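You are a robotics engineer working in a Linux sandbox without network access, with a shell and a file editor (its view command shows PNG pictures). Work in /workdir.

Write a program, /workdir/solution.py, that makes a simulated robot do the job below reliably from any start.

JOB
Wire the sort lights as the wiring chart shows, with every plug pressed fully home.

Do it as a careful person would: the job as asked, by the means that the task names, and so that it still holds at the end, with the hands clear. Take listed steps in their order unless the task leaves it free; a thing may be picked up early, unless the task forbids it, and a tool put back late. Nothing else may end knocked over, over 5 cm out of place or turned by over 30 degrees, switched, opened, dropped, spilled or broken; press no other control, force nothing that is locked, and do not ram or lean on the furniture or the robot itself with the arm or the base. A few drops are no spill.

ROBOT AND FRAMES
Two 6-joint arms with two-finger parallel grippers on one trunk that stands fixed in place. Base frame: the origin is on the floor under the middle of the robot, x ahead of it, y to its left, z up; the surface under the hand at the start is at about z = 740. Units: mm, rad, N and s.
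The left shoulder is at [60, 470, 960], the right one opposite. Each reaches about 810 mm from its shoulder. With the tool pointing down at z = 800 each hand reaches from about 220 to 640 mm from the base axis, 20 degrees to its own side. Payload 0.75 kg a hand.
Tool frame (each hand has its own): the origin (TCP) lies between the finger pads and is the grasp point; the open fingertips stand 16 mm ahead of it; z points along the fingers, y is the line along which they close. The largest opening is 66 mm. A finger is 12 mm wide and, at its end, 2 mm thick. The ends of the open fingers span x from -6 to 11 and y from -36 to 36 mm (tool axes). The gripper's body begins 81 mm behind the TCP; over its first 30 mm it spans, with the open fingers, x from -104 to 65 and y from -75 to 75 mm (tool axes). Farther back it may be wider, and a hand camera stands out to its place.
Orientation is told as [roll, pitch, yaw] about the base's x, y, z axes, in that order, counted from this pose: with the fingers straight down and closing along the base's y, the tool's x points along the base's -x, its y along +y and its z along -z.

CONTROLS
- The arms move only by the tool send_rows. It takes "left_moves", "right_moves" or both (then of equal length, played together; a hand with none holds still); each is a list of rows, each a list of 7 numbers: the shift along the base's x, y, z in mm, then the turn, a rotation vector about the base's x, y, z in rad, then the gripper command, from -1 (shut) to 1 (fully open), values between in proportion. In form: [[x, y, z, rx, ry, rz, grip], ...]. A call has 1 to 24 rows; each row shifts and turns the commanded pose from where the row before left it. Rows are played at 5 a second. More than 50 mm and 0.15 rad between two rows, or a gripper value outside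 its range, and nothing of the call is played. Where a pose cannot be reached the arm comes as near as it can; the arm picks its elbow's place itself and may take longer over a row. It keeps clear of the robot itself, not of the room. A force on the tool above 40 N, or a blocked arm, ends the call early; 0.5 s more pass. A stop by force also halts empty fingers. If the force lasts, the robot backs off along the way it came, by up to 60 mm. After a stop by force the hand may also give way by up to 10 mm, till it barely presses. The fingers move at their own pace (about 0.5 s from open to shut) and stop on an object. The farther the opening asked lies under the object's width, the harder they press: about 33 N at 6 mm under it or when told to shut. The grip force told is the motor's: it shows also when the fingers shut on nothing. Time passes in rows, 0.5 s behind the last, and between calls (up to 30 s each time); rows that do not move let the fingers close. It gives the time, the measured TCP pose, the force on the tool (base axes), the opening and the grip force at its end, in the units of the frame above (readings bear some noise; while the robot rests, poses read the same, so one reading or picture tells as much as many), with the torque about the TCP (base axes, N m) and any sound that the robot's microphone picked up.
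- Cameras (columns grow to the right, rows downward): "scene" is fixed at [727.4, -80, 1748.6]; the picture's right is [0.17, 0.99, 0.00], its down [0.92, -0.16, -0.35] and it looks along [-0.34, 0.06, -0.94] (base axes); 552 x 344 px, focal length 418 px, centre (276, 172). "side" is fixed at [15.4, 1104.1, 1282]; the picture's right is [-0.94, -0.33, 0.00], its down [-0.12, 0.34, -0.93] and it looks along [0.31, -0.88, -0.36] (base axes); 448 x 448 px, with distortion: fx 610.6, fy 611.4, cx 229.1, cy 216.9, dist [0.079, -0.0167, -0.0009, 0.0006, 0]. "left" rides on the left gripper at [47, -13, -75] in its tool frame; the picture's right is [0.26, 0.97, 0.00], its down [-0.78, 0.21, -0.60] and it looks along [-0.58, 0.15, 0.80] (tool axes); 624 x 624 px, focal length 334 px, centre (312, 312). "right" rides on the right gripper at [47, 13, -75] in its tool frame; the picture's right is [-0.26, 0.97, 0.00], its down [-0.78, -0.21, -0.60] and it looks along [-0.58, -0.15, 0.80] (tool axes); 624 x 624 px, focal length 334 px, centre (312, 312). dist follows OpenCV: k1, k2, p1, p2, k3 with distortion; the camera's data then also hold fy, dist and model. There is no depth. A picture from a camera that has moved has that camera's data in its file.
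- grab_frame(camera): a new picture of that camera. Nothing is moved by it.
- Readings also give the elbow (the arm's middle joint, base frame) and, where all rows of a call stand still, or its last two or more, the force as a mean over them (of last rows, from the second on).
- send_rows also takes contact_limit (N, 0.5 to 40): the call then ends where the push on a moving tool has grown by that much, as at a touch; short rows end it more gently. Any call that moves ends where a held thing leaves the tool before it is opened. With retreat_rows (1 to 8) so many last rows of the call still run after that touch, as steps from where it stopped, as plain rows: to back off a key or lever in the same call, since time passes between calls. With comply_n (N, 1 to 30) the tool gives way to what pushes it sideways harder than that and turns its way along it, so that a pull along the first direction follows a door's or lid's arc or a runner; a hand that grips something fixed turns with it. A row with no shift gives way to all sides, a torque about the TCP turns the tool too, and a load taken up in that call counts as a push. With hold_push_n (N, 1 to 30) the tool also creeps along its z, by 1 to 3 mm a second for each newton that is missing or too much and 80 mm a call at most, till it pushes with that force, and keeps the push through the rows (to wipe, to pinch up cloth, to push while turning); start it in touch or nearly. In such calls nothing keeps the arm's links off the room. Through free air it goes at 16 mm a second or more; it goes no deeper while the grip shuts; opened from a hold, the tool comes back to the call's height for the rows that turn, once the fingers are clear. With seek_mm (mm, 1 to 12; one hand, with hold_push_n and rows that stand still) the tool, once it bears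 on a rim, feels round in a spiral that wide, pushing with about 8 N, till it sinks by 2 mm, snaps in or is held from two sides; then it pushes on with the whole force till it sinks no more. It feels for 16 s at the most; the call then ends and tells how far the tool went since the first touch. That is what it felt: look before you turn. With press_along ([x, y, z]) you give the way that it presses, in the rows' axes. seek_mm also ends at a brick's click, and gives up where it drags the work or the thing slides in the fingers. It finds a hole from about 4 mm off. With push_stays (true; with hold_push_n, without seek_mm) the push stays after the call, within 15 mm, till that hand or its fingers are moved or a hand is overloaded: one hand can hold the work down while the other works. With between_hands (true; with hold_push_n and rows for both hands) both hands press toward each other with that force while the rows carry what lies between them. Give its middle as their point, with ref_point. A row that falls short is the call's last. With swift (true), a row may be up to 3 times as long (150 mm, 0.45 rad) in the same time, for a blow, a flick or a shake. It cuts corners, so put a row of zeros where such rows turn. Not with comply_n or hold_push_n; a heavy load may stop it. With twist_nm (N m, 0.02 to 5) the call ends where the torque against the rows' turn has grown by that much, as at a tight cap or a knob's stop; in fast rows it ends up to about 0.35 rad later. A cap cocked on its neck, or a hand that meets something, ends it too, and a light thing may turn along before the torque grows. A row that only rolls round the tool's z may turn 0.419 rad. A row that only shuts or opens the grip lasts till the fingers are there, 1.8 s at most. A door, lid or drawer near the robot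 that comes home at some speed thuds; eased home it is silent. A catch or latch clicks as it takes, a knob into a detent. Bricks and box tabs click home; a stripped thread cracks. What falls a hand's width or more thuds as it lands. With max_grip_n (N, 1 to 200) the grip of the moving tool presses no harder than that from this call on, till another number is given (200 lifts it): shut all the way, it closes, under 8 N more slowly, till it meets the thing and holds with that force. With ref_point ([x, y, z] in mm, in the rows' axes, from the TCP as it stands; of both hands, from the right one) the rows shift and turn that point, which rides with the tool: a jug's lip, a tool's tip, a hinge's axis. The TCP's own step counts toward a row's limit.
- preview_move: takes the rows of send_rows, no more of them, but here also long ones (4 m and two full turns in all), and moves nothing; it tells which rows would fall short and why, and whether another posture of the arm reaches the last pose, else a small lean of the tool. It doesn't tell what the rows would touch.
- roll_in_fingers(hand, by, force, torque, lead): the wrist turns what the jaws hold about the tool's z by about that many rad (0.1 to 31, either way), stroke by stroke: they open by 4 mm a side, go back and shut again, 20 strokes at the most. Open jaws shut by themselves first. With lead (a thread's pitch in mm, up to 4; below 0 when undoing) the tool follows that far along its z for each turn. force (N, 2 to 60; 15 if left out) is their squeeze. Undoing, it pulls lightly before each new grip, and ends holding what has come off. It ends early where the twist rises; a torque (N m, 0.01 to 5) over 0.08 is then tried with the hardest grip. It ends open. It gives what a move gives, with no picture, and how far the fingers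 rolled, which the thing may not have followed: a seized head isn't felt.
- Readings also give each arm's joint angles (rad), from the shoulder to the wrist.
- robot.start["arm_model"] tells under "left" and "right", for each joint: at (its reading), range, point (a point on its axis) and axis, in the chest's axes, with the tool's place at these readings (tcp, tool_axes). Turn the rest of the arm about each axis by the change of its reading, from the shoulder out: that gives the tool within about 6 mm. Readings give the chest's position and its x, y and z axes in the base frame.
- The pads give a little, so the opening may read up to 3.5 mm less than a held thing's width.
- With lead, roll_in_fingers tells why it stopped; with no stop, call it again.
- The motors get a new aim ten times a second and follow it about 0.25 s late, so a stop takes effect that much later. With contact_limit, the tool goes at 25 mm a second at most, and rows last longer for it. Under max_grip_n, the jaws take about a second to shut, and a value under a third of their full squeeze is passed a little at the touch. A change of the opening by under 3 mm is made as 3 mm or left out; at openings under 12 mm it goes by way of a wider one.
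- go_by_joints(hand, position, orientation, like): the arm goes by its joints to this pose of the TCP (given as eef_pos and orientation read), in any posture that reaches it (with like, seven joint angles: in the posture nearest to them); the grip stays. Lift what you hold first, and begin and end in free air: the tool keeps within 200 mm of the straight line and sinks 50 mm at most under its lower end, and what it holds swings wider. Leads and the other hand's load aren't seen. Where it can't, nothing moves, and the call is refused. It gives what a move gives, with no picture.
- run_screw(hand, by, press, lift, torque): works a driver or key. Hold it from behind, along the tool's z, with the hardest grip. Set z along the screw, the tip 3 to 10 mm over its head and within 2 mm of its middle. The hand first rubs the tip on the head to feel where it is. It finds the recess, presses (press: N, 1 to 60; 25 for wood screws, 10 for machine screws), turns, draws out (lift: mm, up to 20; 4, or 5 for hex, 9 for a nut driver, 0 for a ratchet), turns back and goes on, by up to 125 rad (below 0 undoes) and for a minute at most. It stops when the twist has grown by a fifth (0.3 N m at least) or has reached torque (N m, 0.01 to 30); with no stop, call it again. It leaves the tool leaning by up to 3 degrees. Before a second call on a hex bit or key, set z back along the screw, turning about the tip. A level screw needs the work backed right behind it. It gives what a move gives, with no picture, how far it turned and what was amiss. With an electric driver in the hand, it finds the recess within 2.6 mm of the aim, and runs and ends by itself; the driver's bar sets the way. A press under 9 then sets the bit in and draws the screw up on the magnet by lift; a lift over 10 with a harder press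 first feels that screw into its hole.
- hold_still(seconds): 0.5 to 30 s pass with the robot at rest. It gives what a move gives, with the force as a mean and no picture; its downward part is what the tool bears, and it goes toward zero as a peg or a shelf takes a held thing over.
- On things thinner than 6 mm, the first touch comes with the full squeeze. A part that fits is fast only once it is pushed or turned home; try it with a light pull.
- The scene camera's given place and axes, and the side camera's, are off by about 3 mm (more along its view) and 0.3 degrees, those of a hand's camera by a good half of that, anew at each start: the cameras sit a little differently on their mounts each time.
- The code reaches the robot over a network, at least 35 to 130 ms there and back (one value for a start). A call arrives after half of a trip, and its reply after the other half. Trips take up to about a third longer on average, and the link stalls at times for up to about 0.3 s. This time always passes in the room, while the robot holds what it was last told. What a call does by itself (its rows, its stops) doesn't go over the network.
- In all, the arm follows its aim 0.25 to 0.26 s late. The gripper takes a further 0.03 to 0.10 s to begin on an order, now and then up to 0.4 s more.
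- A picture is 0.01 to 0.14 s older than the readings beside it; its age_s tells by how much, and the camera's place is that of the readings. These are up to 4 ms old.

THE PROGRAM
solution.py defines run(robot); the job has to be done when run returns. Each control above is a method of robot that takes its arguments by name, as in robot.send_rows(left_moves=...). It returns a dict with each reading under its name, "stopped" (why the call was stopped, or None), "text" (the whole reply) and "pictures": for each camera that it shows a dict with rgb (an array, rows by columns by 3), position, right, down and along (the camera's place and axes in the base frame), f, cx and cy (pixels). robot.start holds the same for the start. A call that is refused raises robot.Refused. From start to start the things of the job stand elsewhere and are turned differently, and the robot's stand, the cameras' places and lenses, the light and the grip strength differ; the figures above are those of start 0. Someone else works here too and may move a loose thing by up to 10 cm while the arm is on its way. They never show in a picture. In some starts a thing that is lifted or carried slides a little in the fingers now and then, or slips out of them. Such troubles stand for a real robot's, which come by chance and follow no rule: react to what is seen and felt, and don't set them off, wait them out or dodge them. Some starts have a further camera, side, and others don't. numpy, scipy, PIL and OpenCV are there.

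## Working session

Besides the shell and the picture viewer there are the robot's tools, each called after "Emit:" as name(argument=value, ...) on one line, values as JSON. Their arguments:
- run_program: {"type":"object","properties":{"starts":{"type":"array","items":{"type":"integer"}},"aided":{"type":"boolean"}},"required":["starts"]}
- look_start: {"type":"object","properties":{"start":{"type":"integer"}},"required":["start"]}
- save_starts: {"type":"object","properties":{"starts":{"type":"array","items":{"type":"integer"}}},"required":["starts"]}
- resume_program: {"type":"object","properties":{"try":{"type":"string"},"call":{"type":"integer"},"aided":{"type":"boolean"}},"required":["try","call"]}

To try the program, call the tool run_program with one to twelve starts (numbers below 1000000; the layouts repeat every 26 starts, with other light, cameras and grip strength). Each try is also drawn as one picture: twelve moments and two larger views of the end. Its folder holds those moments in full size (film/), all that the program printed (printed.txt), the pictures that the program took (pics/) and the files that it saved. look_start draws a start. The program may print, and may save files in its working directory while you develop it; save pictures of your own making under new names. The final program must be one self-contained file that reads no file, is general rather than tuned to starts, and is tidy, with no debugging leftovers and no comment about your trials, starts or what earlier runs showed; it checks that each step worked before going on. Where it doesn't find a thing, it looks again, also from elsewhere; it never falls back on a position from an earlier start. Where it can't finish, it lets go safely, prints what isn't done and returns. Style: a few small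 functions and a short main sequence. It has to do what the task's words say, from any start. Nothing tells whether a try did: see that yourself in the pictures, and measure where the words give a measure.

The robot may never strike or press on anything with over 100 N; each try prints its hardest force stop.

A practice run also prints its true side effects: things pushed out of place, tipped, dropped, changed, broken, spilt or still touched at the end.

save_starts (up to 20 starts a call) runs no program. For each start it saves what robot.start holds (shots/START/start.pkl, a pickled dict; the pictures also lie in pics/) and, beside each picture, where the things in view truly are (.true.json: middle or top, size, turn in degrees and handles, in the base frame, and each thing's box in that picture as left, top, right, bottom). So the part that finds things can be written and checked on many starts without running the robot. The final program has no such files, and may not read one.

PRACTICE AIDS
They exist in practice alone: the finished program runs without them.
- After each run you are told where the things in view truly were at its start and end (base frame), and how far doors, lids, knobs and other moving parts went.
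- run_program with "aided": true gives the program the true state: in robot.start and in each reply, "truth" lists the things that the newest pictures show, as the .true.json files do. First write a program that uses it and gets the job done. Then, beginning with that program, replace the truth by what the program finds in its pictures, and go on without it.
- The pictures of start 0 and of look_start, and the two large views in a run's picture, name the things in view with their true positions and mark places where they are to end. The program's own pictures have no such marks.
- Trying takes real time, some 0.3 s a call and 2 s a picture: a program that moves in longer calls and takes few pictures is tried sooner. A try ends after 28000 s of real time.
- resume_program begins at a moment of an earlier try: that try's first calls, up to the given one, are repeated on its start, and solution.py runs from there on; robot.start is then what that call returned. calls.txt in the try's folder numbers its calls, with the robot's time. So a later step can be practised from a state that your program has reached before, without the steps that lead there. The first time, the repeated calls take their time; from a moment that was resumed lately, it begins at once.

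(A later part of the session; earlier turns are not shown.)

Emit:
run_program(starts=[212,213,214,215,216,217,218,219,220,221,222,230])

```text
start 212: the program ran to its end; ended at 972 s after 807 calls; force stops 1, the hardest at 40 N; side effects: none; picture: runs/048_start212/film.png
truly, at the start (base frame, mm): power lead middle [356.0, 330.0, 743.0]; power plug middle [461.0, 340.0, 746.0], turned -99.0 degrees; power plug middle [453.0, 289.0, 746.0], turned -99.0 degrees; scanner lead middle [327.0, 59.0, 743.0]; scanner plug middle [403.0, 132.0, 746.0], turned -60.0 degrees; scanner plug middle [429.0, 87.0, 746.0], turned -60.0 degrees; link lead middle [326.0, 438.0, 743.0]; link plug middle [433.0, 449.0, 747.0], turned -98.0 degrees; link plug middle [425.0, 398.0, 747.0], turned -98.0 degrees; link lead middle [376.0, 168.0, 743.0]; link plug middle [470.0, 218.0, 747.0], turned -73.0 degrees; link plug middle [485.0, 168.0, 747.0], turned -73.0 degrees; link lead middle [328.0, -38.0, 744.0]; link plug middle [427.0, 4.0, 747.0], turned -81.0 degrees; link plug middle [435.0, -47.0, 747.0], turned -81.0 degrees; link lead middle [264.0, -78.0, 743.0]
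truly, at the end (base frame, mm): power lead middle [573.0, 358.0, 823.0]; power plug middle [556.0, 470.0, 797.0], turned -95.0 degrees; power plug middle [555.0, 292.0, 796.0], turned 121.0 degrees; scanner lead middle [582.0, 310.0, 868.0]; scanner plug middle [555.0, 243.0, 797.0], turned 89.0 degrees; scanner plug middle [556.0, 380.0, 797.0], turned -90.0 degrees; link lead middle [602.0, 167.0, 874.0]; link plug middle [555.0, 122.0, 794.0], turned 90.0 degrees; link plug middle [555.0, 192.0, 794.0], turned 90.0 degrees; link lead middle [535.0, 9.0, 801.0]; link plug middle [555.0, 78.0, 794.0], turned 89.0 degrees; link plug middle [555.0, 24.0, 794.0], turned 91.0 degrees; link lead middle [539.0, -28.0, 796.0]; link plug middle [555.0, -75.0, 794.0], turned -90.0 degrees; link plug middle [555.0, -20.0, 794.0], turned 90.0 degrees; link lead middle [596.0, -108.0, 853.0]
B OUT - C IN: this hand cannot bring the plug to its socket as it holds it
pressing in C IN: the fingers have slid off the plug
All leads are wired and their plugs are home.

start 213: the program ran to its end; ended at 1121 s after 995 calls; force stops 0; side effects: none; picture: runs/048_start213/film.png
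truly, at the start (base frame, mm): power lead middle [334.0, 372.0, 743.0]; power plug middle [439.0, 372.0, 746.0], turned -104.0 degrees; power plug middle [426.0, 322.0, 746.0], turned -104.0 degrees; scanner lead middle [369.0, 152.0, 743.0]; scanner plug middle [474.0, 138.0, 746.0], turned -112.0 degrees; scanner plug middle [454.0, 90.0, 746.0], turned -112.0 degrees; link lead middle [374.0, 552.0, 743.0]; link plug middle [482.0, 558.0, 747.0], turned -101.0 degrees; link plug middle [472.0, 507.0, 747.0], turned -101.0 degrees; link lead middle [357.0, 249.0, 743.0]; link plug middle [464.0, 261.0, 747.0], turned -97.0 degrees; link plug middle [457.0, 209.0, 747.0], turned -97.0 degrees; link lead middle [333.0, 31.0, 743.0]; link plug middle [440.0, 46.0, 747.0], turned -96.0 degrees; link plug middle [434.0, -6.0, 747.0], turned -96.0 degrees; link lead middle [294.0, -115.0, 743.0]
truly, at the end (base frame, mm): power lead middle [554.0, 401.0, 827.0]; power plug middle [554.0, 520.0, 796.0], turned 178.0 degrees; power plug middle [555.0, 342.0, 796.0], turned 89.0 degrees; scanner lead middle [602.0, 362.0, 824.0]; scanner plug middle [555.0, 430.0, 797.0], turned -90.0 degrees; scanner plug middle [556.0, 291.0, 798.0], turned 90.0 degrees; link lead middle [610.0, 201.0, 832.0]; link plug middle [555.0, 172.0, 794.0], turned 90.0 degrees; link plug middle [555.0, 242.0, 794.0], turned -90.0 degrees; link lead middle [609.0, 113.0, 844.0]; link plug middle [555.0, 129.0, 794.0], turned 90.0 degrees; link plug middle [555.0, 74.0, 794.0], turned 90.0 degrees; link lead middle [556.0, 28.0, 886.0]; link plug middle [555.0, 30.0, 794.0], turned -90.0 degrees; link plug middle [555.0, -24.0, 794.0], turned 90.0 degrees; link lead middle [537.0, -52.0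, 804.0]
B OUT - C IN: the plug does not find the socket B OUT
C OUT - D IN: this hand cannot bring the plug to its socket as it holds it
All leads are wired and their plugs are home.

start 214: the program ran to its end; ended at 1009 s after 842 calls; force stops 0; side effects: none; picture: runs/048_start214/film.png
truly, at the start (base frame, mm): power lead middle [307.0, 336.0, 743.0]; power plug middle [410.0, 358.0, 746.0], turned -92.0 degrees; power plug middle [409.0, 306.0, 746.0], turned -92.0 degrees; scanner lead middle [249.0, 160.0, 743.0]; scanner plug middle [351.0, 135.0, 746.0], turned -118.0 degrees; scanner plug middle [327.0, 89.0, 746.0], turned -118.0 degrees; link lead middle [310.0, 415.0, 743.0]; link plug middle [394.0, 482.0, 747.0], turned -65.0 degrees; link plug middle [416.0, 435.0, 747.0], turned -65.0 degrees; link lead middle [265.0, 220.0, 745.0]; link plug middle [367.0, 257.0, 747.0], turned -83.0 degrees; link plug middle [371.0, 205.0, 747.0], turned -83.0 degrees; link lead middle [279.0, -14.0, 743.0]; link plug middle [380.0, 23.0, 747.0], turned -84.0 degrees; link plug middle [386.0, -29.0, 747.0], turned -83.0 degrees; link lead middle [306.0, -175.0, 743.0]
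truly, at the end (base frame, mm): power lead middle [497.0, 362.0, 811.0]; power plug middle [505.0, 292.0, 796.0], turned 90.0 degrees; power plug middle [505.0, 470.0, 796.0], turned -4.0 degrees; scanner lead middle [487.0, 280.0, 806.0]; scanner plug middle [504.0, 380.0, 797.0], turned 90.0 degrees; scanner plug middle [505.0, 242.0, 797.0], turned 89.0 degrees; link lead middle [487.0, 113.0, 803.0]; link plug middle [505.0, 192.0, 794.0], turned 90.0 degrees; link plug middle [505.0, 123.0, 794.0], turned 90.0 degrees; link lead middle [558.0, 62.0, 860.0]; link plug middle [505.0, 78.0, 794.0], turned -90.0 degrees; link plug middle [505.0, 24.0, 794.0], turned 90.0 degrees; link lead middle [516.0, 6.0, 820.0]; link plug middle [505.0, -74.0, 794.0], turned 92.0 degrees; link plug middle [505.0, -20.0, 794.0], turned 90.0 degrees; link lead middle [505.0, -91.0, 825.0]
A OUT - B IN: this hand cannot bring the plug to its socket as it holds it
SCANNER DATA - CONTROLLER DATA: this hand cannot bring the plug to its socket as it holds it
All leads are wired and their plugs are home.

start 215: the program ran to its end; ended at 3561 s after 2085 calls; force stops 1, the hardest at 48 N; side effects: none; picture: runs/048_start215/film.png
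truly, at the start (base frame, mm): power lead middle [327.0, 93.0, 743.0]; power plug middle [385.0, 161.0, 746.0], turned -69.0 degrees; power plug middle [442.0, 128.0, 746.0], turned -64.0 degrees; scanner lead middle [297.0, -39.0, 743.0]; scanner plug middle [398.0, -12.0, 746.0], turned -89.0 degrees; scanner plug middle [399.0, -64.0, 746.0], turned -89.0 degrees; link lead middle [293.0, 311.0, 743.0]; link plug middle [400.0, 301.0, 747.0], turned -109.0 degrees; link plug middle [383.0, 252.0, 747.0], turned -109.0 degrees; link lead middle [347.0, 89.0, 747.0]; link plug middle [457.0, 84.0, 748.0], turned -106.0 degrees; link plug middle [437.0, 32.0, 747.0], turned -104.0 degrees; link lead middle [327.0, -156.0, 743.0]; link plug middle [432.0, -132.0, 747.0], turned -91.0 degrees; link plug middle [431.0, -184.0, 747.0], turned -91.0 degrees; link lead middle [282.0, -237.0, 743.0]
truly, at the end (base frame, mm): power lead middle [547.0, 203.0, 818.0]; power plug middle [555.0, 320.0, 796.0], turned 178.0 degrees; power plug middle [555.0, 143.0, 796.0], turned 88.0 degrees; scanner lead middle [540.0, 138.0, 805.0]; scanner plug middle [555.0, 92.0, 797.0], turned 91.0 degrees; scanner plug middle [555.0, 230.0, 797.0], turned -91.0 degrees; link lead middle [293.0, 311.0, 743.0]; link plug middle [400.0, 301.0, 747.0], turned -109.0 degrees; link plug middle [383.0, 252.0, 747.0], turned -109.0 degrees; link lead middle [329.0, -187.0, 761.0]; link plug middle [431.0, -143.0, 748.0], turned 165.0 degrees; link plug middle [389.0, -141.0, 748.0], turned 74.0 degrees; link lead middle [599.0, -202.0, 870.0]; link plug middle [555.0, -224.0, 794.0], turned -90.0 degrees; link plug middle [555.0, -170.0, 794.0], turned 90.0 degrees; link lead middle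 [588.0, -261.0, 868.0]
locked; the commanded pose is now the measured one
CONTROLLER OUT - A IN: stopped in row 19 (right hand): the arm was blocked; the commanded pose is now the measured one
CONTROLLER OUT - A IN: stopped in row 19 (right hand): the arm was blocked; the commanded pose is now the measured one
CONTROLLER OUT - A IN: the arm has not arrived
CONTROLLER OUT - A IN: stopped in row 1 (right hand): the arm was blocked; the commanded pose is now the measured one
CONTROLLER OUT - A IN: the arm has not arrived
CONTROLLER OUT - A IN: stopped in row 1 (right hand): the arm was blocked; the commanded pose is now the measured one
CONTROLLER OUT - A IN: stopped in row 19 (right hand): the arm was blocked; the commanded pose is now the measured one
CONTROLLER OUT - A IN: the arm has not arrived
CONTROLLER OUT - A IN: the arm has not arrived
CONTROLLER OUT - A IN: stopped in row 1 (right hand): the arm was blocked; the commanded pose is now the measured one
CONTROLLER OUT - A IN: the arm has not arrived
CONTROLLER OUT - A IN: stopped in row 1 (right hand): the arm was blocked; the commanded pose is now the measured one
CONTROLLER OUT - A IN: the arm has not arrived
CONTROLLER OUT - A IN: stopped in row 1 (right hand): the arm was blocked; the commanded pose is now the measured one
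CONTROLLER OUT - A IN: the arm has not arrived
CONTROLLER OUT - A IN: stopped in row 19 (right hand): the arm was blocked; the commanded pose is now the measured one
CONTROLLER OUT - A IN: the arm has not arrived
BUZZER IN: the arm has not arrived
lifting the right hand: stopped in row 3 (right hand): the arm was blocked; the commanded pose is now the measured one
D OUT: the arm has not arrived
lifting the right hand: stopped in row 1 (right hand): the arm was blocked; the commanded pose is now the measured one
D IN: the arm has not arrived
lifting the right hand: stopped in row 1 (right hand): the arm was blocked; the commanded pose is now the measured one
C OUT: the arm has not arrived
lifting the right hand: stopped in row 1 (right hand): the arm was blocked; the commanded pose is now the measured one
C IN: the arm has not arrived
lifting the right hand: stopped in row 1 (right hand): the arm was blocked; the commanded pose is now the measured one
B OUT: the arm has not arrived
CONTROLLER DATA: the arm has not arrived
lifting the right hand: stopped in row 1 (right hand): the arm was blocked; the commanded pose is now the measured one
Not done: no plug is home in CONTROLLER OUT, A IN, A OUT, B IN.

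start 216: the program ran to its end; ended at 961 s after 816 calls; force stops 0; side effects: none; picture: runs/048_start216/film.png
truly, at the start (base frame, mm): power lead middle [347.0, 355.0, 744.0]; power plug middle [442.0, 318.0, 746.0], turned -126.0 degrees; power plug middle [420.0, 276.0, 746.0], turned -126.0 degrees; scanner lead middle [333.0, 97.0, 743.0]; scanner plug middle [436.0, 119.0, 746.0], turned -92.0 degrees; scanner plug middle [434.0, 67.0, 746.0], turned -92.0 degrees; link lead middle [366.0, 425.0, 745.0]; link plug middle [467.0, 462.0, 747.0], turned -83.0 degrees; link plug middle [473.0, 411.0, 747.0], turned -83.0 degrees; link lead middle [346.0, 178.0, 743.0]; link plug middle [446.0, 218.0, 747.0], turned -82.0 degrees; link plug middle [453.0, 166.0, 747.0], turned -82.0 degrees; link lead middle [343.0, -7.0, 743.0]; link plug middle [448.0, 17.0, 747.0], turned -91.0 degrees; link plug middle [447.0, -35.0, 747.0], turned -91.0 degrees; link lead middle [300.0, -93.0, 743.0]
truly, at the end (base frame, mm): power lead middle [569.0, 361.0, 820.0]; power plug middle [555.0, 470.0, 796.0], turned 179.0 degrees; power plug middle [555.0, 292.0, 796.0], turned 179.0 degrees; scanner lead middle [583.0, 313.0, 860.0]; scanner plug middle [555.0, 242.0, 797.0], turned 90.0 degrees; scanner plug middle [555.0, 380.0, 797.0], turned -91.0 degrees; link lead middle [537.0, 114.0, 803.0]; link plug middle [555.0, 192.0, 794.0], turned 90.0 degrees; link plug middle [555.0, 122.0, 794.0], turned 90.0 degrees; link lead middle [538.0, 33.0, 794.0]; link plug middle [555.0, 24.0, 794.0], turned 90.0 degrees; link plug middle [555.0, 78.0, 794.0], turned -89.0 degrees; link lead middle [569.0, -2.0, 826.0]; link plug middle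 [555.0, -74.0, 794.0], turned -90.0 degrees; link plug middle [555.0, -20.0, 794.0], turned 90.0 degrees; link lead middle [555.0, -89.0, 838.0]
A OUT - B IN: the plug sits badly in the fingers
POWER DC - CONTROLLER DC: the fingers do not come down beside the plug
All leads are wired and their plugs are home.

start 217: the program ran to its end; ended at 1079 s after 915 calls; force stops 0; side effects: none; picture: runs/048_start217/film.png
truly, at the start (base frame, mm): power lead middle [353.0, 331.0, 743.0]; power plug middle [453.0, 366.0, 746.0], turned -85.0 degrees; power plug middle [458.0, 314.0, 746.0], turned -85.0 degrees; scanner lead middle [364.0, 146.0, 745.0]; scanner plug middle [469.0, 93.0, 746.0], turned -125.0 degrees; scanner plug middle [409.0, 63.0, 746.0], turned -127.0 degrees; link lead middle [320.0, 499.0, 743.0]; link plug middle [423.0, 469.0, 747.0], turned -120.0 degrees; link plug middle [397.0, 424.0, 747.0], turned -120.0 degrees; link lead middle [345.0, 176.0, 744.0]; link plug middle [434.0, 231.0, 747.0], turned -73.0 degrees; link plug middle [455.0, 183.0, 747.0], turned -75.0 degrees; link lead middle [291.0, -9.0, 743.0]; link plug middle [398.0, -14.0, 747.0], turned -107.0 degrees; link plug middle [383.0, -64.0, 747.0], turned -107.0 degrees; link lead middle [328.0, -95.0, 743.0]
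truly, at the end (base frame, mm): power lead middle [548.0, 363.0, 812.0]; power plug middle [555.0, 292.0, 796.0], turned 90.0 degrees; power plug middle [555.0, 470.0, 796.0], turned -2.0 degrees; scanner lead middle [539.0, 278.0, 812.0]; scanner plug middle [555.0, 380.0, 797.0], turned 88.0 degrees; scanner plug middle [555.0, 242.0, 797.0], turned 88.0 degrees; link lead middle [610.0, 154.0, 818.0]; link plug middle [555.0, 122.0, 794.0], turned 90.0 degrees; link plug middle [555.0, 192.0, 794.0], turned -90.0 degrees; link lead middle [535.0, 34.0, 794.0]; link plug middle [555.0, 24.0, 794.0], turned 90.0 degrees; link plug middle [555.0, 78.0, 794.0], turned -90.0 degrees; link lead middle [546.0, -91.0, 824.0]; link plug middle [555.0, -119.0, 794.0], turned 90.0 degrees; link plug middle [555.0, -172.0, 794.0], turned 91.0 degrees; link lead middle [532.0, -13.0, 798.0]
B OUT - C IN: this hand cannot bring the plug to its socket as it holds it
A OUT - B IN: the plug sits badly in the fingers
SCANNER DATA - CONTROLLER DATA: this hand cannot bring the plug to its socket as it holds it
SCANNER DATA - CONTROLLER DATA: this hand cannot bring the plug to its socket as it holds it
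All leads are wired and their plugs are home.

start 218: the program ran to its end; ended at 1026 s after 814 calls; force stops 0; side effects: none; picture: runs/048_start218/film.png
truly, at the start (base frame, mm): power lead middle [273.0, 395.0, 743.0]; power plug middle [377.0, 407.0, 746.0], turned -98.0 degrees; power plug middle [370.0, 355.0, 746.0], turned -98.0 degrees; scanner lead middle [286.0, 112.0, 743.0]; scanner plug middle [388.0, 135.0, 746.0], turned -92.0 degrees; scanner plug middle [387.0, 83.0, 746.0], turned -92.0 degrees; link lead middle [288.0, 488.0, 743.0]; link plug middle [381.0, 542.0, 747.0], turned -74.0 degrees; link plug middle [395.0, 492.0, 747.0], turned -74.0 degrees; link lead middle [275.0, 272.0, 743.0]; link plug middle [382.0, 263.0, 747.0], turned -109.0 degrees; link plug middle [366.0, 213.0, 747.0], turned -109.0 degrees; link lead middle [278.0, -4.0, 743.0]; link plug middle [381.0, 28.0, 747.0], turned -86.0 degrees; link plug middle [384.0, -24.0, 747.0], turned -86.0 degrees; link lead middle [315.0, -141.0, 743.0]
truly, at the end (base frame, mm): power lead middle [500.0, 399.0, 819.0]; power plug middle [505.0, 520.0, 796.0], turned 89.0 degrees; power plug middle [506.0, 342.0, 797.0], turned 89.0 degrees; scanner lead middle [507.0, 323.0, 817.0]; scanner plug middle [505.0, 430.0, 797.0], turned 90.0 degrees; scanner plug middle [505.0, 292.0, 797.0], turned 89.0 degrees; link lead middle [495.0, 155.0, 821.0]; link plug middle [505.0, 242.0, 794.0], turned 90.0 degrees; link plug middle [505.0, 172.0, 794.0], turned 90.0 degrees; link lead middle [556.0, 115.0, 870.0]; link plug middle [505.0, 74.0, 794.0], turned 89.0 degrees; link plug middle [505.0, 128.0, 794.0], turned 90.0 degrees; link lead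 middle [555.0, 21.0, 869.0]; link plug middle [505.0, -24.0, 794.0], turned 90.0 degrees; link plug middle [505.0, 30.0, 794.0], turned 91.0 degrees; link lead middle [509.0, -40.0, 833.0]
D OUT - BUZZER IN: the arm has not arrived
All leads are wired and their plugs are home.

start 219: the program ran to its end; ended at 1114 s after 955 calls; force stops 0; side effects: none; picture: runs/048_start219/film.png
truly, at the start (base frame, mm): power lead middle [270.0, 389.0, 743.0]; power plug middle [372.0, 415.0, 746.0], turned -90.0 degrees; power plug middle [372.0, 363.0, 746.0], turned -90.0 degrees; scanner lead middle [299.0, 142.0, 745.0]; scanner plug middle [405.0, 136.0, 746.0], turned -107.0 degrees; scanner plug middle [388.0, 86.0, 746.0], turned -106.0 degrees; link lead middle [263.0, 481.0, 743.0]; link plug middle [368.0, 504.0, 747.0], turned -91.0 degrees; link plug middle [366.0, 452.0, 747.0], turned -91.0 degrees; link lead middle [293.0, 191.0, 743.0]; link plug middle [374.0, 261.0, 747.0], turned -63.0 degrees; link plug middle [398.0, 215.0, 747.0], turned -63.0 degrees; link lead middle [264.0, 57.0, 743.0]; link plug middle [370.0, 36.0, 747.0], turned -115.0 degrees; link plug middle [348.0, -11.0, 747.0], turned -115.0 degrees; link lead middle [286.0, -71.0, 743.0]
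truly, at the end (base frame, mm): power lead middle [500.0, 402.0, 821.0]; power plug middle [505.0, 520.0, 796.0], turned 179.0 degrees; power plug middle [505.0, 342.0, 796.0], turned 89.0 degrees; scanner lead middle [487.0, 331.0, 805.0]; scanner plug middle [505.0, 430.0, 797.0], turned 90.0 degrees; scanner plug middle [505.0, 292.0, 797.0], turned 88.0 degrees; link lead middle [557.0, 219.0, 868.0]; link plug middle [505.0, 172.0, 794.0], turned 90.0 degrees; link plug middle [505.0, 242.0, 794.0], turned 90.0 degrees; link lead middle [486.0, 58.0, 803.0]; link plug middle [505.0, 128.0, 794.0], turned 90.0 degrees; link plug middle [505.0, 74.0, 794.0], turned 89.0 degrees; link lead middle [483.0, -20.0, 881.0]; link plug middle [505.0, 31.0, 794.0], turned 89.0 degrees; link plug middle [505.0, -24.0, 794.0], turned -90.0 degrees; link lead middle [498.0, -88.0, 811.0]
C OUT - D IN: this hand cannot bring the plug to its socket as it holds it
SCANNER DATA - CONTROLLER DATA: this hand cannot bring the plug to its socket as it holds it
All leads are wired and their plugs are home.

start 220: the program ran to its end; ended at 940 s after 782 calls; force stops 0; side effects: none; picture: runs/048_start220/film.png
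truly, at the start (base frame, mm): power lead middle [332.0, 242.0, 743.0]; power plug middle [429.0, 283.0, 746.0], turned -82.0 degrees; power plug middle [436.0, 231.0, 746.0], turned -82.0 degrees; scanner lead middle [312.0, 8.0, 745.0]; scanner plug middle [410.0, 45.0, 746.0], turned -83.0 degrees; scanner plug middle [416.0, -7.0, 746.0], turned -84.0 degrees; link lead middle [322.0, 373.0, 743.0]; link plug middle [427.0, 396.0, 747.0], turned -92.0 degrees; link plug middle [425.0, 344.0, 747.0], turned -92.0 degrees; link lead middle [333.0, 117.0, 743.0]; link plug middle [416.0, 185.0, 747.0], turned -65.0 degrees; link plug middle [438.0, 138.0, 747.0], turned -65.0 degrees; link lead middle [320.0, -58.0, 744.0]; link plug middle [426.0, -61.0, 747.0], turned -107.0 degrees; link plug middle [414.0, -112.0, 747.0], turned -105.0 degrees; link lead middle [280.0, -201.0, 743.0]
truly, at the end (base frame, mm): power lead middle [549.0, 307.0, 816.0]; power plug middle [555.0, 420.0, 796.0], turned 179.0 degrees; power plug middle [555.0, 242.0, 797.0], turned 90.0 degrees; scanner lead middle [582.0, 261.0, 866.0]; scanner plug middle [555.0, 192.0, 797.0], turned 89.0 degrees; scanner plug middle [555.0, 329.0, 797.0], turned -91.0 degrees; link lead middle [538.0, 62.0, 808.0]; link plug middle [555.0, 142.0, 794.0], turned 91.0 degrees; link plug middle [555.0, 72.0, 794.0], turned 90.0 degrees; link lead middle [555.0, -54.0, 831.0]; link plug middle [555.0, -26.0, 794.0], turned 90.0 degrees; link plug middle [555.0, 28.0, 794.0], turned 90.0 degrees; link lead middle [577.0, -50.0, 825.0]; link plug middle [555.0, -124.0, 794.0], turned -89.0 degrees; link plug middle [555.0, -70.0, 794.0], turned 90.0 degrees; link lead middle [570.0, -143.0,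 839.0]
pressing in A IN: the fingers have slid off the plug
CONTROLLER OUT - A IN: this hand cannot bring the plug to its socket as it holds it
CONTROLLER OUT - A IN: this hand cannot bring the plug to its socket as it holds it
All leads are wired and their plugs are home.

start 221: the program ran to its end; ended at 1045 s after 863 calls; force stops 0; side effects: none; picture: runs/048_start221/film.png
truly, at the start (base frame, mm): power lead middle [360.0, 184.0, 743.0]; power plug middle [439.0, 254.0, 746.0], turned -63.0 degrees; power plug middle [463.0, 208.0, 746.0], turned -63.0 degrees; scanner lead middle [279.0, 48.0, 743.0]; scanner plug middle [375.0, 92.0, 746.0], turned -79.0 degrees; scanner plug middle [384.0, 41.0, 746.0], turned -79.0 degrees; link lead middle [364.0, 379.0, 743.0]; link plug middle [470.0, 396.0, 747.0], turned -95.0 degrees; link plug middle [466.0, 344.0, 747.0], turned -95.0 degrees; link lead middle [364.0, 72.0, 749.0]; link plug middle [463.0, 112.0, 747.0], turned -83.0 degrees; link plug middle [470.0, 60.0, 747.0], turned -83.0 degrees; link lead middle [337.0, -87.0, 743.0]; link plug middle [439.0, -119.0, 747.0], turned -121.0 degrees; link plug middle [412.0, -163.0, 747.0], turned -121.0 degrees; link lead middle [355.0, -215.0, 743.0]
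truly, at the end (base frame, mm): power lead middle [550.0, 262.0, 810.0]; power plug middle [554.0, 192.0, 797.0], turned 89.0 degrees; power plug middle [555.0, 370.0, 796.0], turned 0.0 degrees; scanner lead middle [584.0, 212.0, 860.0]; scanner plug middle [555.0, 143.0, 797.0], turned 90.0 degrees; scanner plug middle [555.0, 280.0, 797.0], turned -90.0 degrees; link lead middle [535.0, 17.0, 801.0]; link plug middle [555.0, 92.0, 794.0], turned 90.0 degrees; link plug middle [555.0, 22.0, 794.0], turned 90.0 degrees; link lead middle [532.0, -56.0, 798.0]; link plug middle [555.0, -22.0, 794.0], turned 90.0 degrees; link plug middle [555.0, -76.0, 794.0], turned 90.0 degrees; link lead middle [587.0, -143.0, 882.0]; link plug middle [555.0, -174.0, 794.0], turned -90.0 degrees; link plug middle [555.0, -120.0, 794.0], turned 90.0 degrees; link lead middle [555.0, -191.0, 848.0]
pressing in B IN: stopped in row 1 (right hand): the held thing left the tool; the commanded pose is now the measured one
A OUT - B IN: this hand cannot bring the plug to its socket as it holds it
All leads are wired and their plugs are home.

start 222: the program ran to its end; ended at 1028 s after 890 calls; force stops 0; side effects: none; picture: runs/048_start222/film.png
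truly, at the start (base frame, mm): power lead middle [262.0, 127.0, 743.0]; power plug middle [361.0, 163.0, 746.0], turned -84.0 degrees; power plug middle [367.0, 111.0, 746.0], turned -84.0 degrees; scanner lead middle [286.0, 6.0, 745.0]; scanner plug middle [386.0, -30.0, 747.0], turned -122.0 degrees; scanner plug middle [355.0, -73.0, 746.0], turned -123.0 degrees; link lead middle [305.0, 284.0, 743.0]; link plug middle [404.0, 325.0, 747.0], turned -82.0 degrees; link plug middle [412.0, 273.0, 747.0], turned -82.0 degrees; link lead middle [296.0, 31.0, 745.0]; link plug middle [392.0, 72.0, 747.0], turned -84.0 degrees; link plug middle [407.0, 20.0, 747.0], turned -86.0 degrees; link lead middle [263.0, -163.0, 743.0]; link plug middle [370.0, -169.0, 747.0], turned -107.0 degrees; link plug middle [355.0, -219.0, 747.0], turned -107.0 degrees; link lead middle [309.0, -310.0, 743.0]
truly, at the end (base frame, mm): power lead middle [498.0, 208.0, 811.0]; power plug middle [505.0, 142.0, 796.0], turned 91.0 degrees; power plug middle [506.0, 320.0, 797.0], turned 0.0 degrees; scanner lead middle [486.0, 141.0, 802.0]; scanner plug middle [505.0, 92.0, 797.0], turned 90.0 degrees; scanner plug middle [505.0, 230.0, 797.0], turned -91.0 degrees; link lead middle [500.0, -30.0, 811.0]; link plug middle [505.0, -28.0, 794.0], turned 90.0 degrees; link plug middle [505.0, 42.0, 794.0], turned 90.0 degrees; link lead middle [482.0, -72.0, 795.0]; link plug middle [505.0, -126.0, 794.0], turned -90.0 degrees; link plug middle [505.0, -72.0, 794.0], turned 90.0 degrees; link lead middle [549.0, -165.0, 857.0]; link plug middle [505.0, -170.0, 794.0], turned 90.0 degrees; link plug middle [505.0, -224.0, 794.0], turned 90.0 degrees; link lead middle [490.0, -276.0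, 796.0]
C OUT - D IN: this hand cannot bring the plug to its socket as it holds it
A OUT - B IN: this hand cannot bring the plug to its socket as it holds it
CONTROLLER OUT - A IN: this hand cannot bring the plug to its socket as it holds it
SCANNER DATA - CONTROLLER DATA: this hand cannot bring the plug to its socket as it holds it
All leads are wired and their plugs are home.

start 230: the program ran to its end; ended at 1104 s after 922 calls; force stops 0; side effects: none; picture: runs/048_start230/film.png
truly, at the start (base frame, mm): power lead middle [341.0, 213.0, 744.0]; power plug middle [411.0, 293.0, 746.0], turned -55.0 degrees; power plug middle [440.0, 251.0, 746.0], turned -55.0 degrees; scanner lead middle [318.0, 90.0, 743.0]; scanner plug middle [420.0, 64.0, 746.0], turned -119.0 degrees; scanner plug middle [394.0, 18.0, 746.0], turned -119.0 degrees; link lead middle [380.0, 427.0, 743.0]; link plug middle [484.0, 455.0, 747.0], turned -89.0 degrees; link plug middle [485.0, 403.0, 747.0], turned -89.0 degrees; link lead middle [324.0, 170.0, 744.0]; link plug middle [432.0, 173.0, 747.0], turned -102.0 degrees; link plug middle [420.0, 122.0, 747.0], turned -102.0 degrees; link lead middle [370.0, -103.0, 743.0]; link plug middle [472.0, -68.0, 747.0], turned -84.0 degrees; link plug middle [477.0, -119.0, 747.0], turned -84.0 degrees; link lead middle [288.0, -162.0, 743.0]
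truly, at the end (base frame, mm): power lead middle [555.0, 309.0, 821.0]; power plug middle [555.0, 420.0, 796.0], turned 89.0 degrees; power plug middle [555.0, 242.0, 796.0], turned -93.0 degrees; scanner lead middle [558.0, 224.0, 811.0]; scanner plug middle [555.0, 330.0, 797.0], turned 88.0 degrees; scanner plug middle [555.0, 192.0, 797.0], turned 90.0 degrees; link lead middle [539.0, 57.0, 816.0]; link plug middle [555.0, 142.0, 794.0], turned 89.0 degrees; link plug middle [555.0, 72.0, 794.0], turned 90.0 degrees; link lead middle [539.0, 19.0, 797.0]; link plug middle [555.0, -26.0, 794.0], turned -90.0 degrees; link plug middle [555.0, 28.0, 794.0], turned 90.0 degrees; link lead middle [600.0, -82.0, 869.0]; link plug middle [555.0, -124.0, 794.0], turned -91.0 degrees; link plug middle [555.0, -70.0, 794.0], turned 90.0 degrees; link lead middle [558.0, -138.0, 835.0]
A OUT - B IN: this hand cannot bring the plug to its socket as it holds it
A OUT - B IN: this hand cannot bring the plug to its socket as it holds it
POWER DC - CONTROLLER DC: the fingers do not come down beside the plug
All leads are wired and their plugs are home.
```

```bash
cd /workdir; head -30 runs/048_start215/printed.txt | cut -c1-150; grep -n "TROUBLE" runs/048_start215/log.txt | head -8 | cut -c1-150; grep -n -E "standing CONTROLLER DATA|SEATED|AGAIN" runs/048_start213/log.txt | tail -22 | cut -c1-150; grep -h -A1 "^CANT" runs/048*/log.txt | grep -A1 -E "^CANT -?[1-9]" | grep -v '^--' | cut -c1-100 | head -40
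```

```text
pressing in D OUT: stopped in row 2 (right hand): the force on the tool passed its limit at 48 N (the readings are from after the stop); the commanded
A OUT - B IN: the arm has not arrived
A OUT - B IN: the arm has not arrived
A OUT - B IN: the arm has not arrived
A OUT - B IN: the arm has not arrived
A OUT - B IN: this hand cannot bring the plug to its socket as it holds it
A OUT - B IN: the arm has not arrived
A OUT - B IN: the arm has not arrived
A OUT - B IN: the arm has not arrived
lifting the right hand: stopped in row 1 (right hand): the arm was blocked; the commanded pose is now the measured one
A OUT - B IN: stopped in row 19 (right hand): the arm was blocked; the commanded pose is now the measured one
A OUT - B IN: the arm has not arrived
A OUT - B IN: the arm has not arrived
lifting the right hand: stopped in row 1 (right hand): the arm was blocked; the commanded pose is now the measured one
A OUT - B IN: stopped in row 20 (right hand): the arm was blocked; the commanded pose is now the measured one
A OUT - B IN: the arm has not arrived
A OUT - B IN: stopped in row 1 (right hand): the arm was blocked; the commanded pose is now the measured one
A OUT - B IN: stopped in row 19 (right hand): the arm was blocked; the commanded pose is now the measured one
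A OUT - B IN: the arm has not arrived
lifting the right hand: stopped in row 1 (right hand): the arm was blocked; the commanded pose is now the measured one
A OUT - B IN: stopped in row 19 (right hand): the arm was blocked; the commanded pose is now the measured one
A OUT - B IN: the arm has not arrived
A OUT - B IN: stopped in row 1 (right hand): the arm was blocked; the commanded pose is now the measured one
A OUT - B IN: the arm has not arrived
A OUT - B IN: the arm has not arrived
lifting the right hand: stopped in row 1 (right hand): the arm was blocked; the commanded pose is now the measured one
A OUT - B IN: stopped in row 19 (right hand): the arm was blocked; the commanded pose is now the measured one
A OUT - B IN: the arm has not arrived
A OUT - B IN: the arm has not arrived
CONTROLLER OUT - A IN: the arm has not arrived
378:TROUBLE in press stopped in row 2 (right hand): the force on the tool passed its limit at 48 N (the readings are from after the stop); the command
508:TROUBLE holding the arm has not arrived 16.10
515:TROUBLE the arm has not arrived
534:TROUBLE the arm has not arrived
553:TROUBLE the arm has not arrived
572:TROUBLE the arm has not arrived
602:TROUBLE holding this hand cannot bring the plug to its socket as it holds it 13.00
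611:TROUBLE this hand cannot bring the plug to its socket as it holds it
119:SEATED C IN 121.00
354:SEATED B OUT 325.90
426:SEATED C OUT 394.50
510:SEATED D IN 459.00
583:SEATED D OUT 532.90
641:SEATED BUZZER IN 577.10
708:SEATED B IN 637.00
796:SEATED A OUT 714.40
869:SEATED A IN 780.50
947:SEATED CONTROLLER OUT 839.40
1002:standing CONTROLLER DATA 0.64 0.94 [0.23 -1.07 2.08] [0.95 -0.68 -3.89]
1019:standing CONTROLLER DATA 0.30 1.00 [-0.46 -1.83 2.92] [0.97 -1.41 0.14]
1034:standing CONTROLLER DATA 0.54 0.99 [0.31 -0.83 -2.07] [-0.70 0.04 -3.94]
1035:SEATED CONTROLLER DATA 921.80
1096:SEATED SCANNER DATA 967.90
1171:SEATED CONTROLLER DC 1036.90
1240:SEATED POWER DC 1088.80
1292:standing CONTROLLER DATA 0.58 0.95 [-0.07 -0.90 -1.26] [-2.09 -2.11 -3.47]
CANT -42 129.31 60
follow left 8 [326.8 227.2 777.0] [0.92 0.92 1.37 -0.35 1.69 0.68] [-0.002 -0.004 -0.002 0.003 0.001
CANT 42 135.76 56
follow left 8 [391.5 135.4 783.6] [0.53 0.87 1.29 0.67 1.37 -0.63] [0.004 0.002 -0.000 -0.006 -0.000
CANT -21 65.58 76
follow right 4 [426.1 -105.9 781.8] [0.69 1.06 0.82 0.26 1.58 -0.32] [-0.001 -0.005 0.012 -0.003 -0.
CANT 14 110.44 56
follow left 3 [403.3 133.3 786.2] [0.70 0.82 1.26 0.18 1.29 -0.10] [0.000 -0.001 0.002 -0.006 -0.001
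CANT -7 -15.84 64
follow left 3 [398.3 205.5 779.9] [0.70 0.78 1.38 -0.10 1.36 0.23] [-0.001 -0.004 0.002 -0.003 0.001
CANT -21 -26.99 64
follow left 4 [381.3 177.7 780.5] [0.79 0.94 1.12 -0.14 1.66 0.56] [-0.004 -0.003 0.001 0.004 0.000 
CANT 14 110.06 64
follow left 3 [393.4 129.8 779.9] [0.70 1.00 0.97 0.23 1.62 -0.16] [0.001 0.001 -0.003 -0.003 0.003 
CANT 7 9.83 60
follow right 2 [393.9 -326.4 777.6] [0.26 0.68 1.67 0.25 1.31 0.65] [-0.002 -0.004 0.005 -0.003 -0.0
CANT 7 102.42 56
follow left 2 [366.8 141.5 790.9] [0.76 0.70 1.45 0.18 1.18 -0.08] [0.000 0.008 -0.004 -0.001 0.007 
CANT 28 122.99 68
follow left 6 [437.5 59.8 786.2] [0.73 0.74 1.46 0.49 0.64 0.48] [0.001 0.006 -0.004 -0.008 0.010 -0
CANT 7 104.57 56
follow left 3 [388.1 118.6 777.3] [0.76 1.16 0.70 0.15 1.84 0.07] [0.000 -0.004 0.013 -0.002 -0.008 
```

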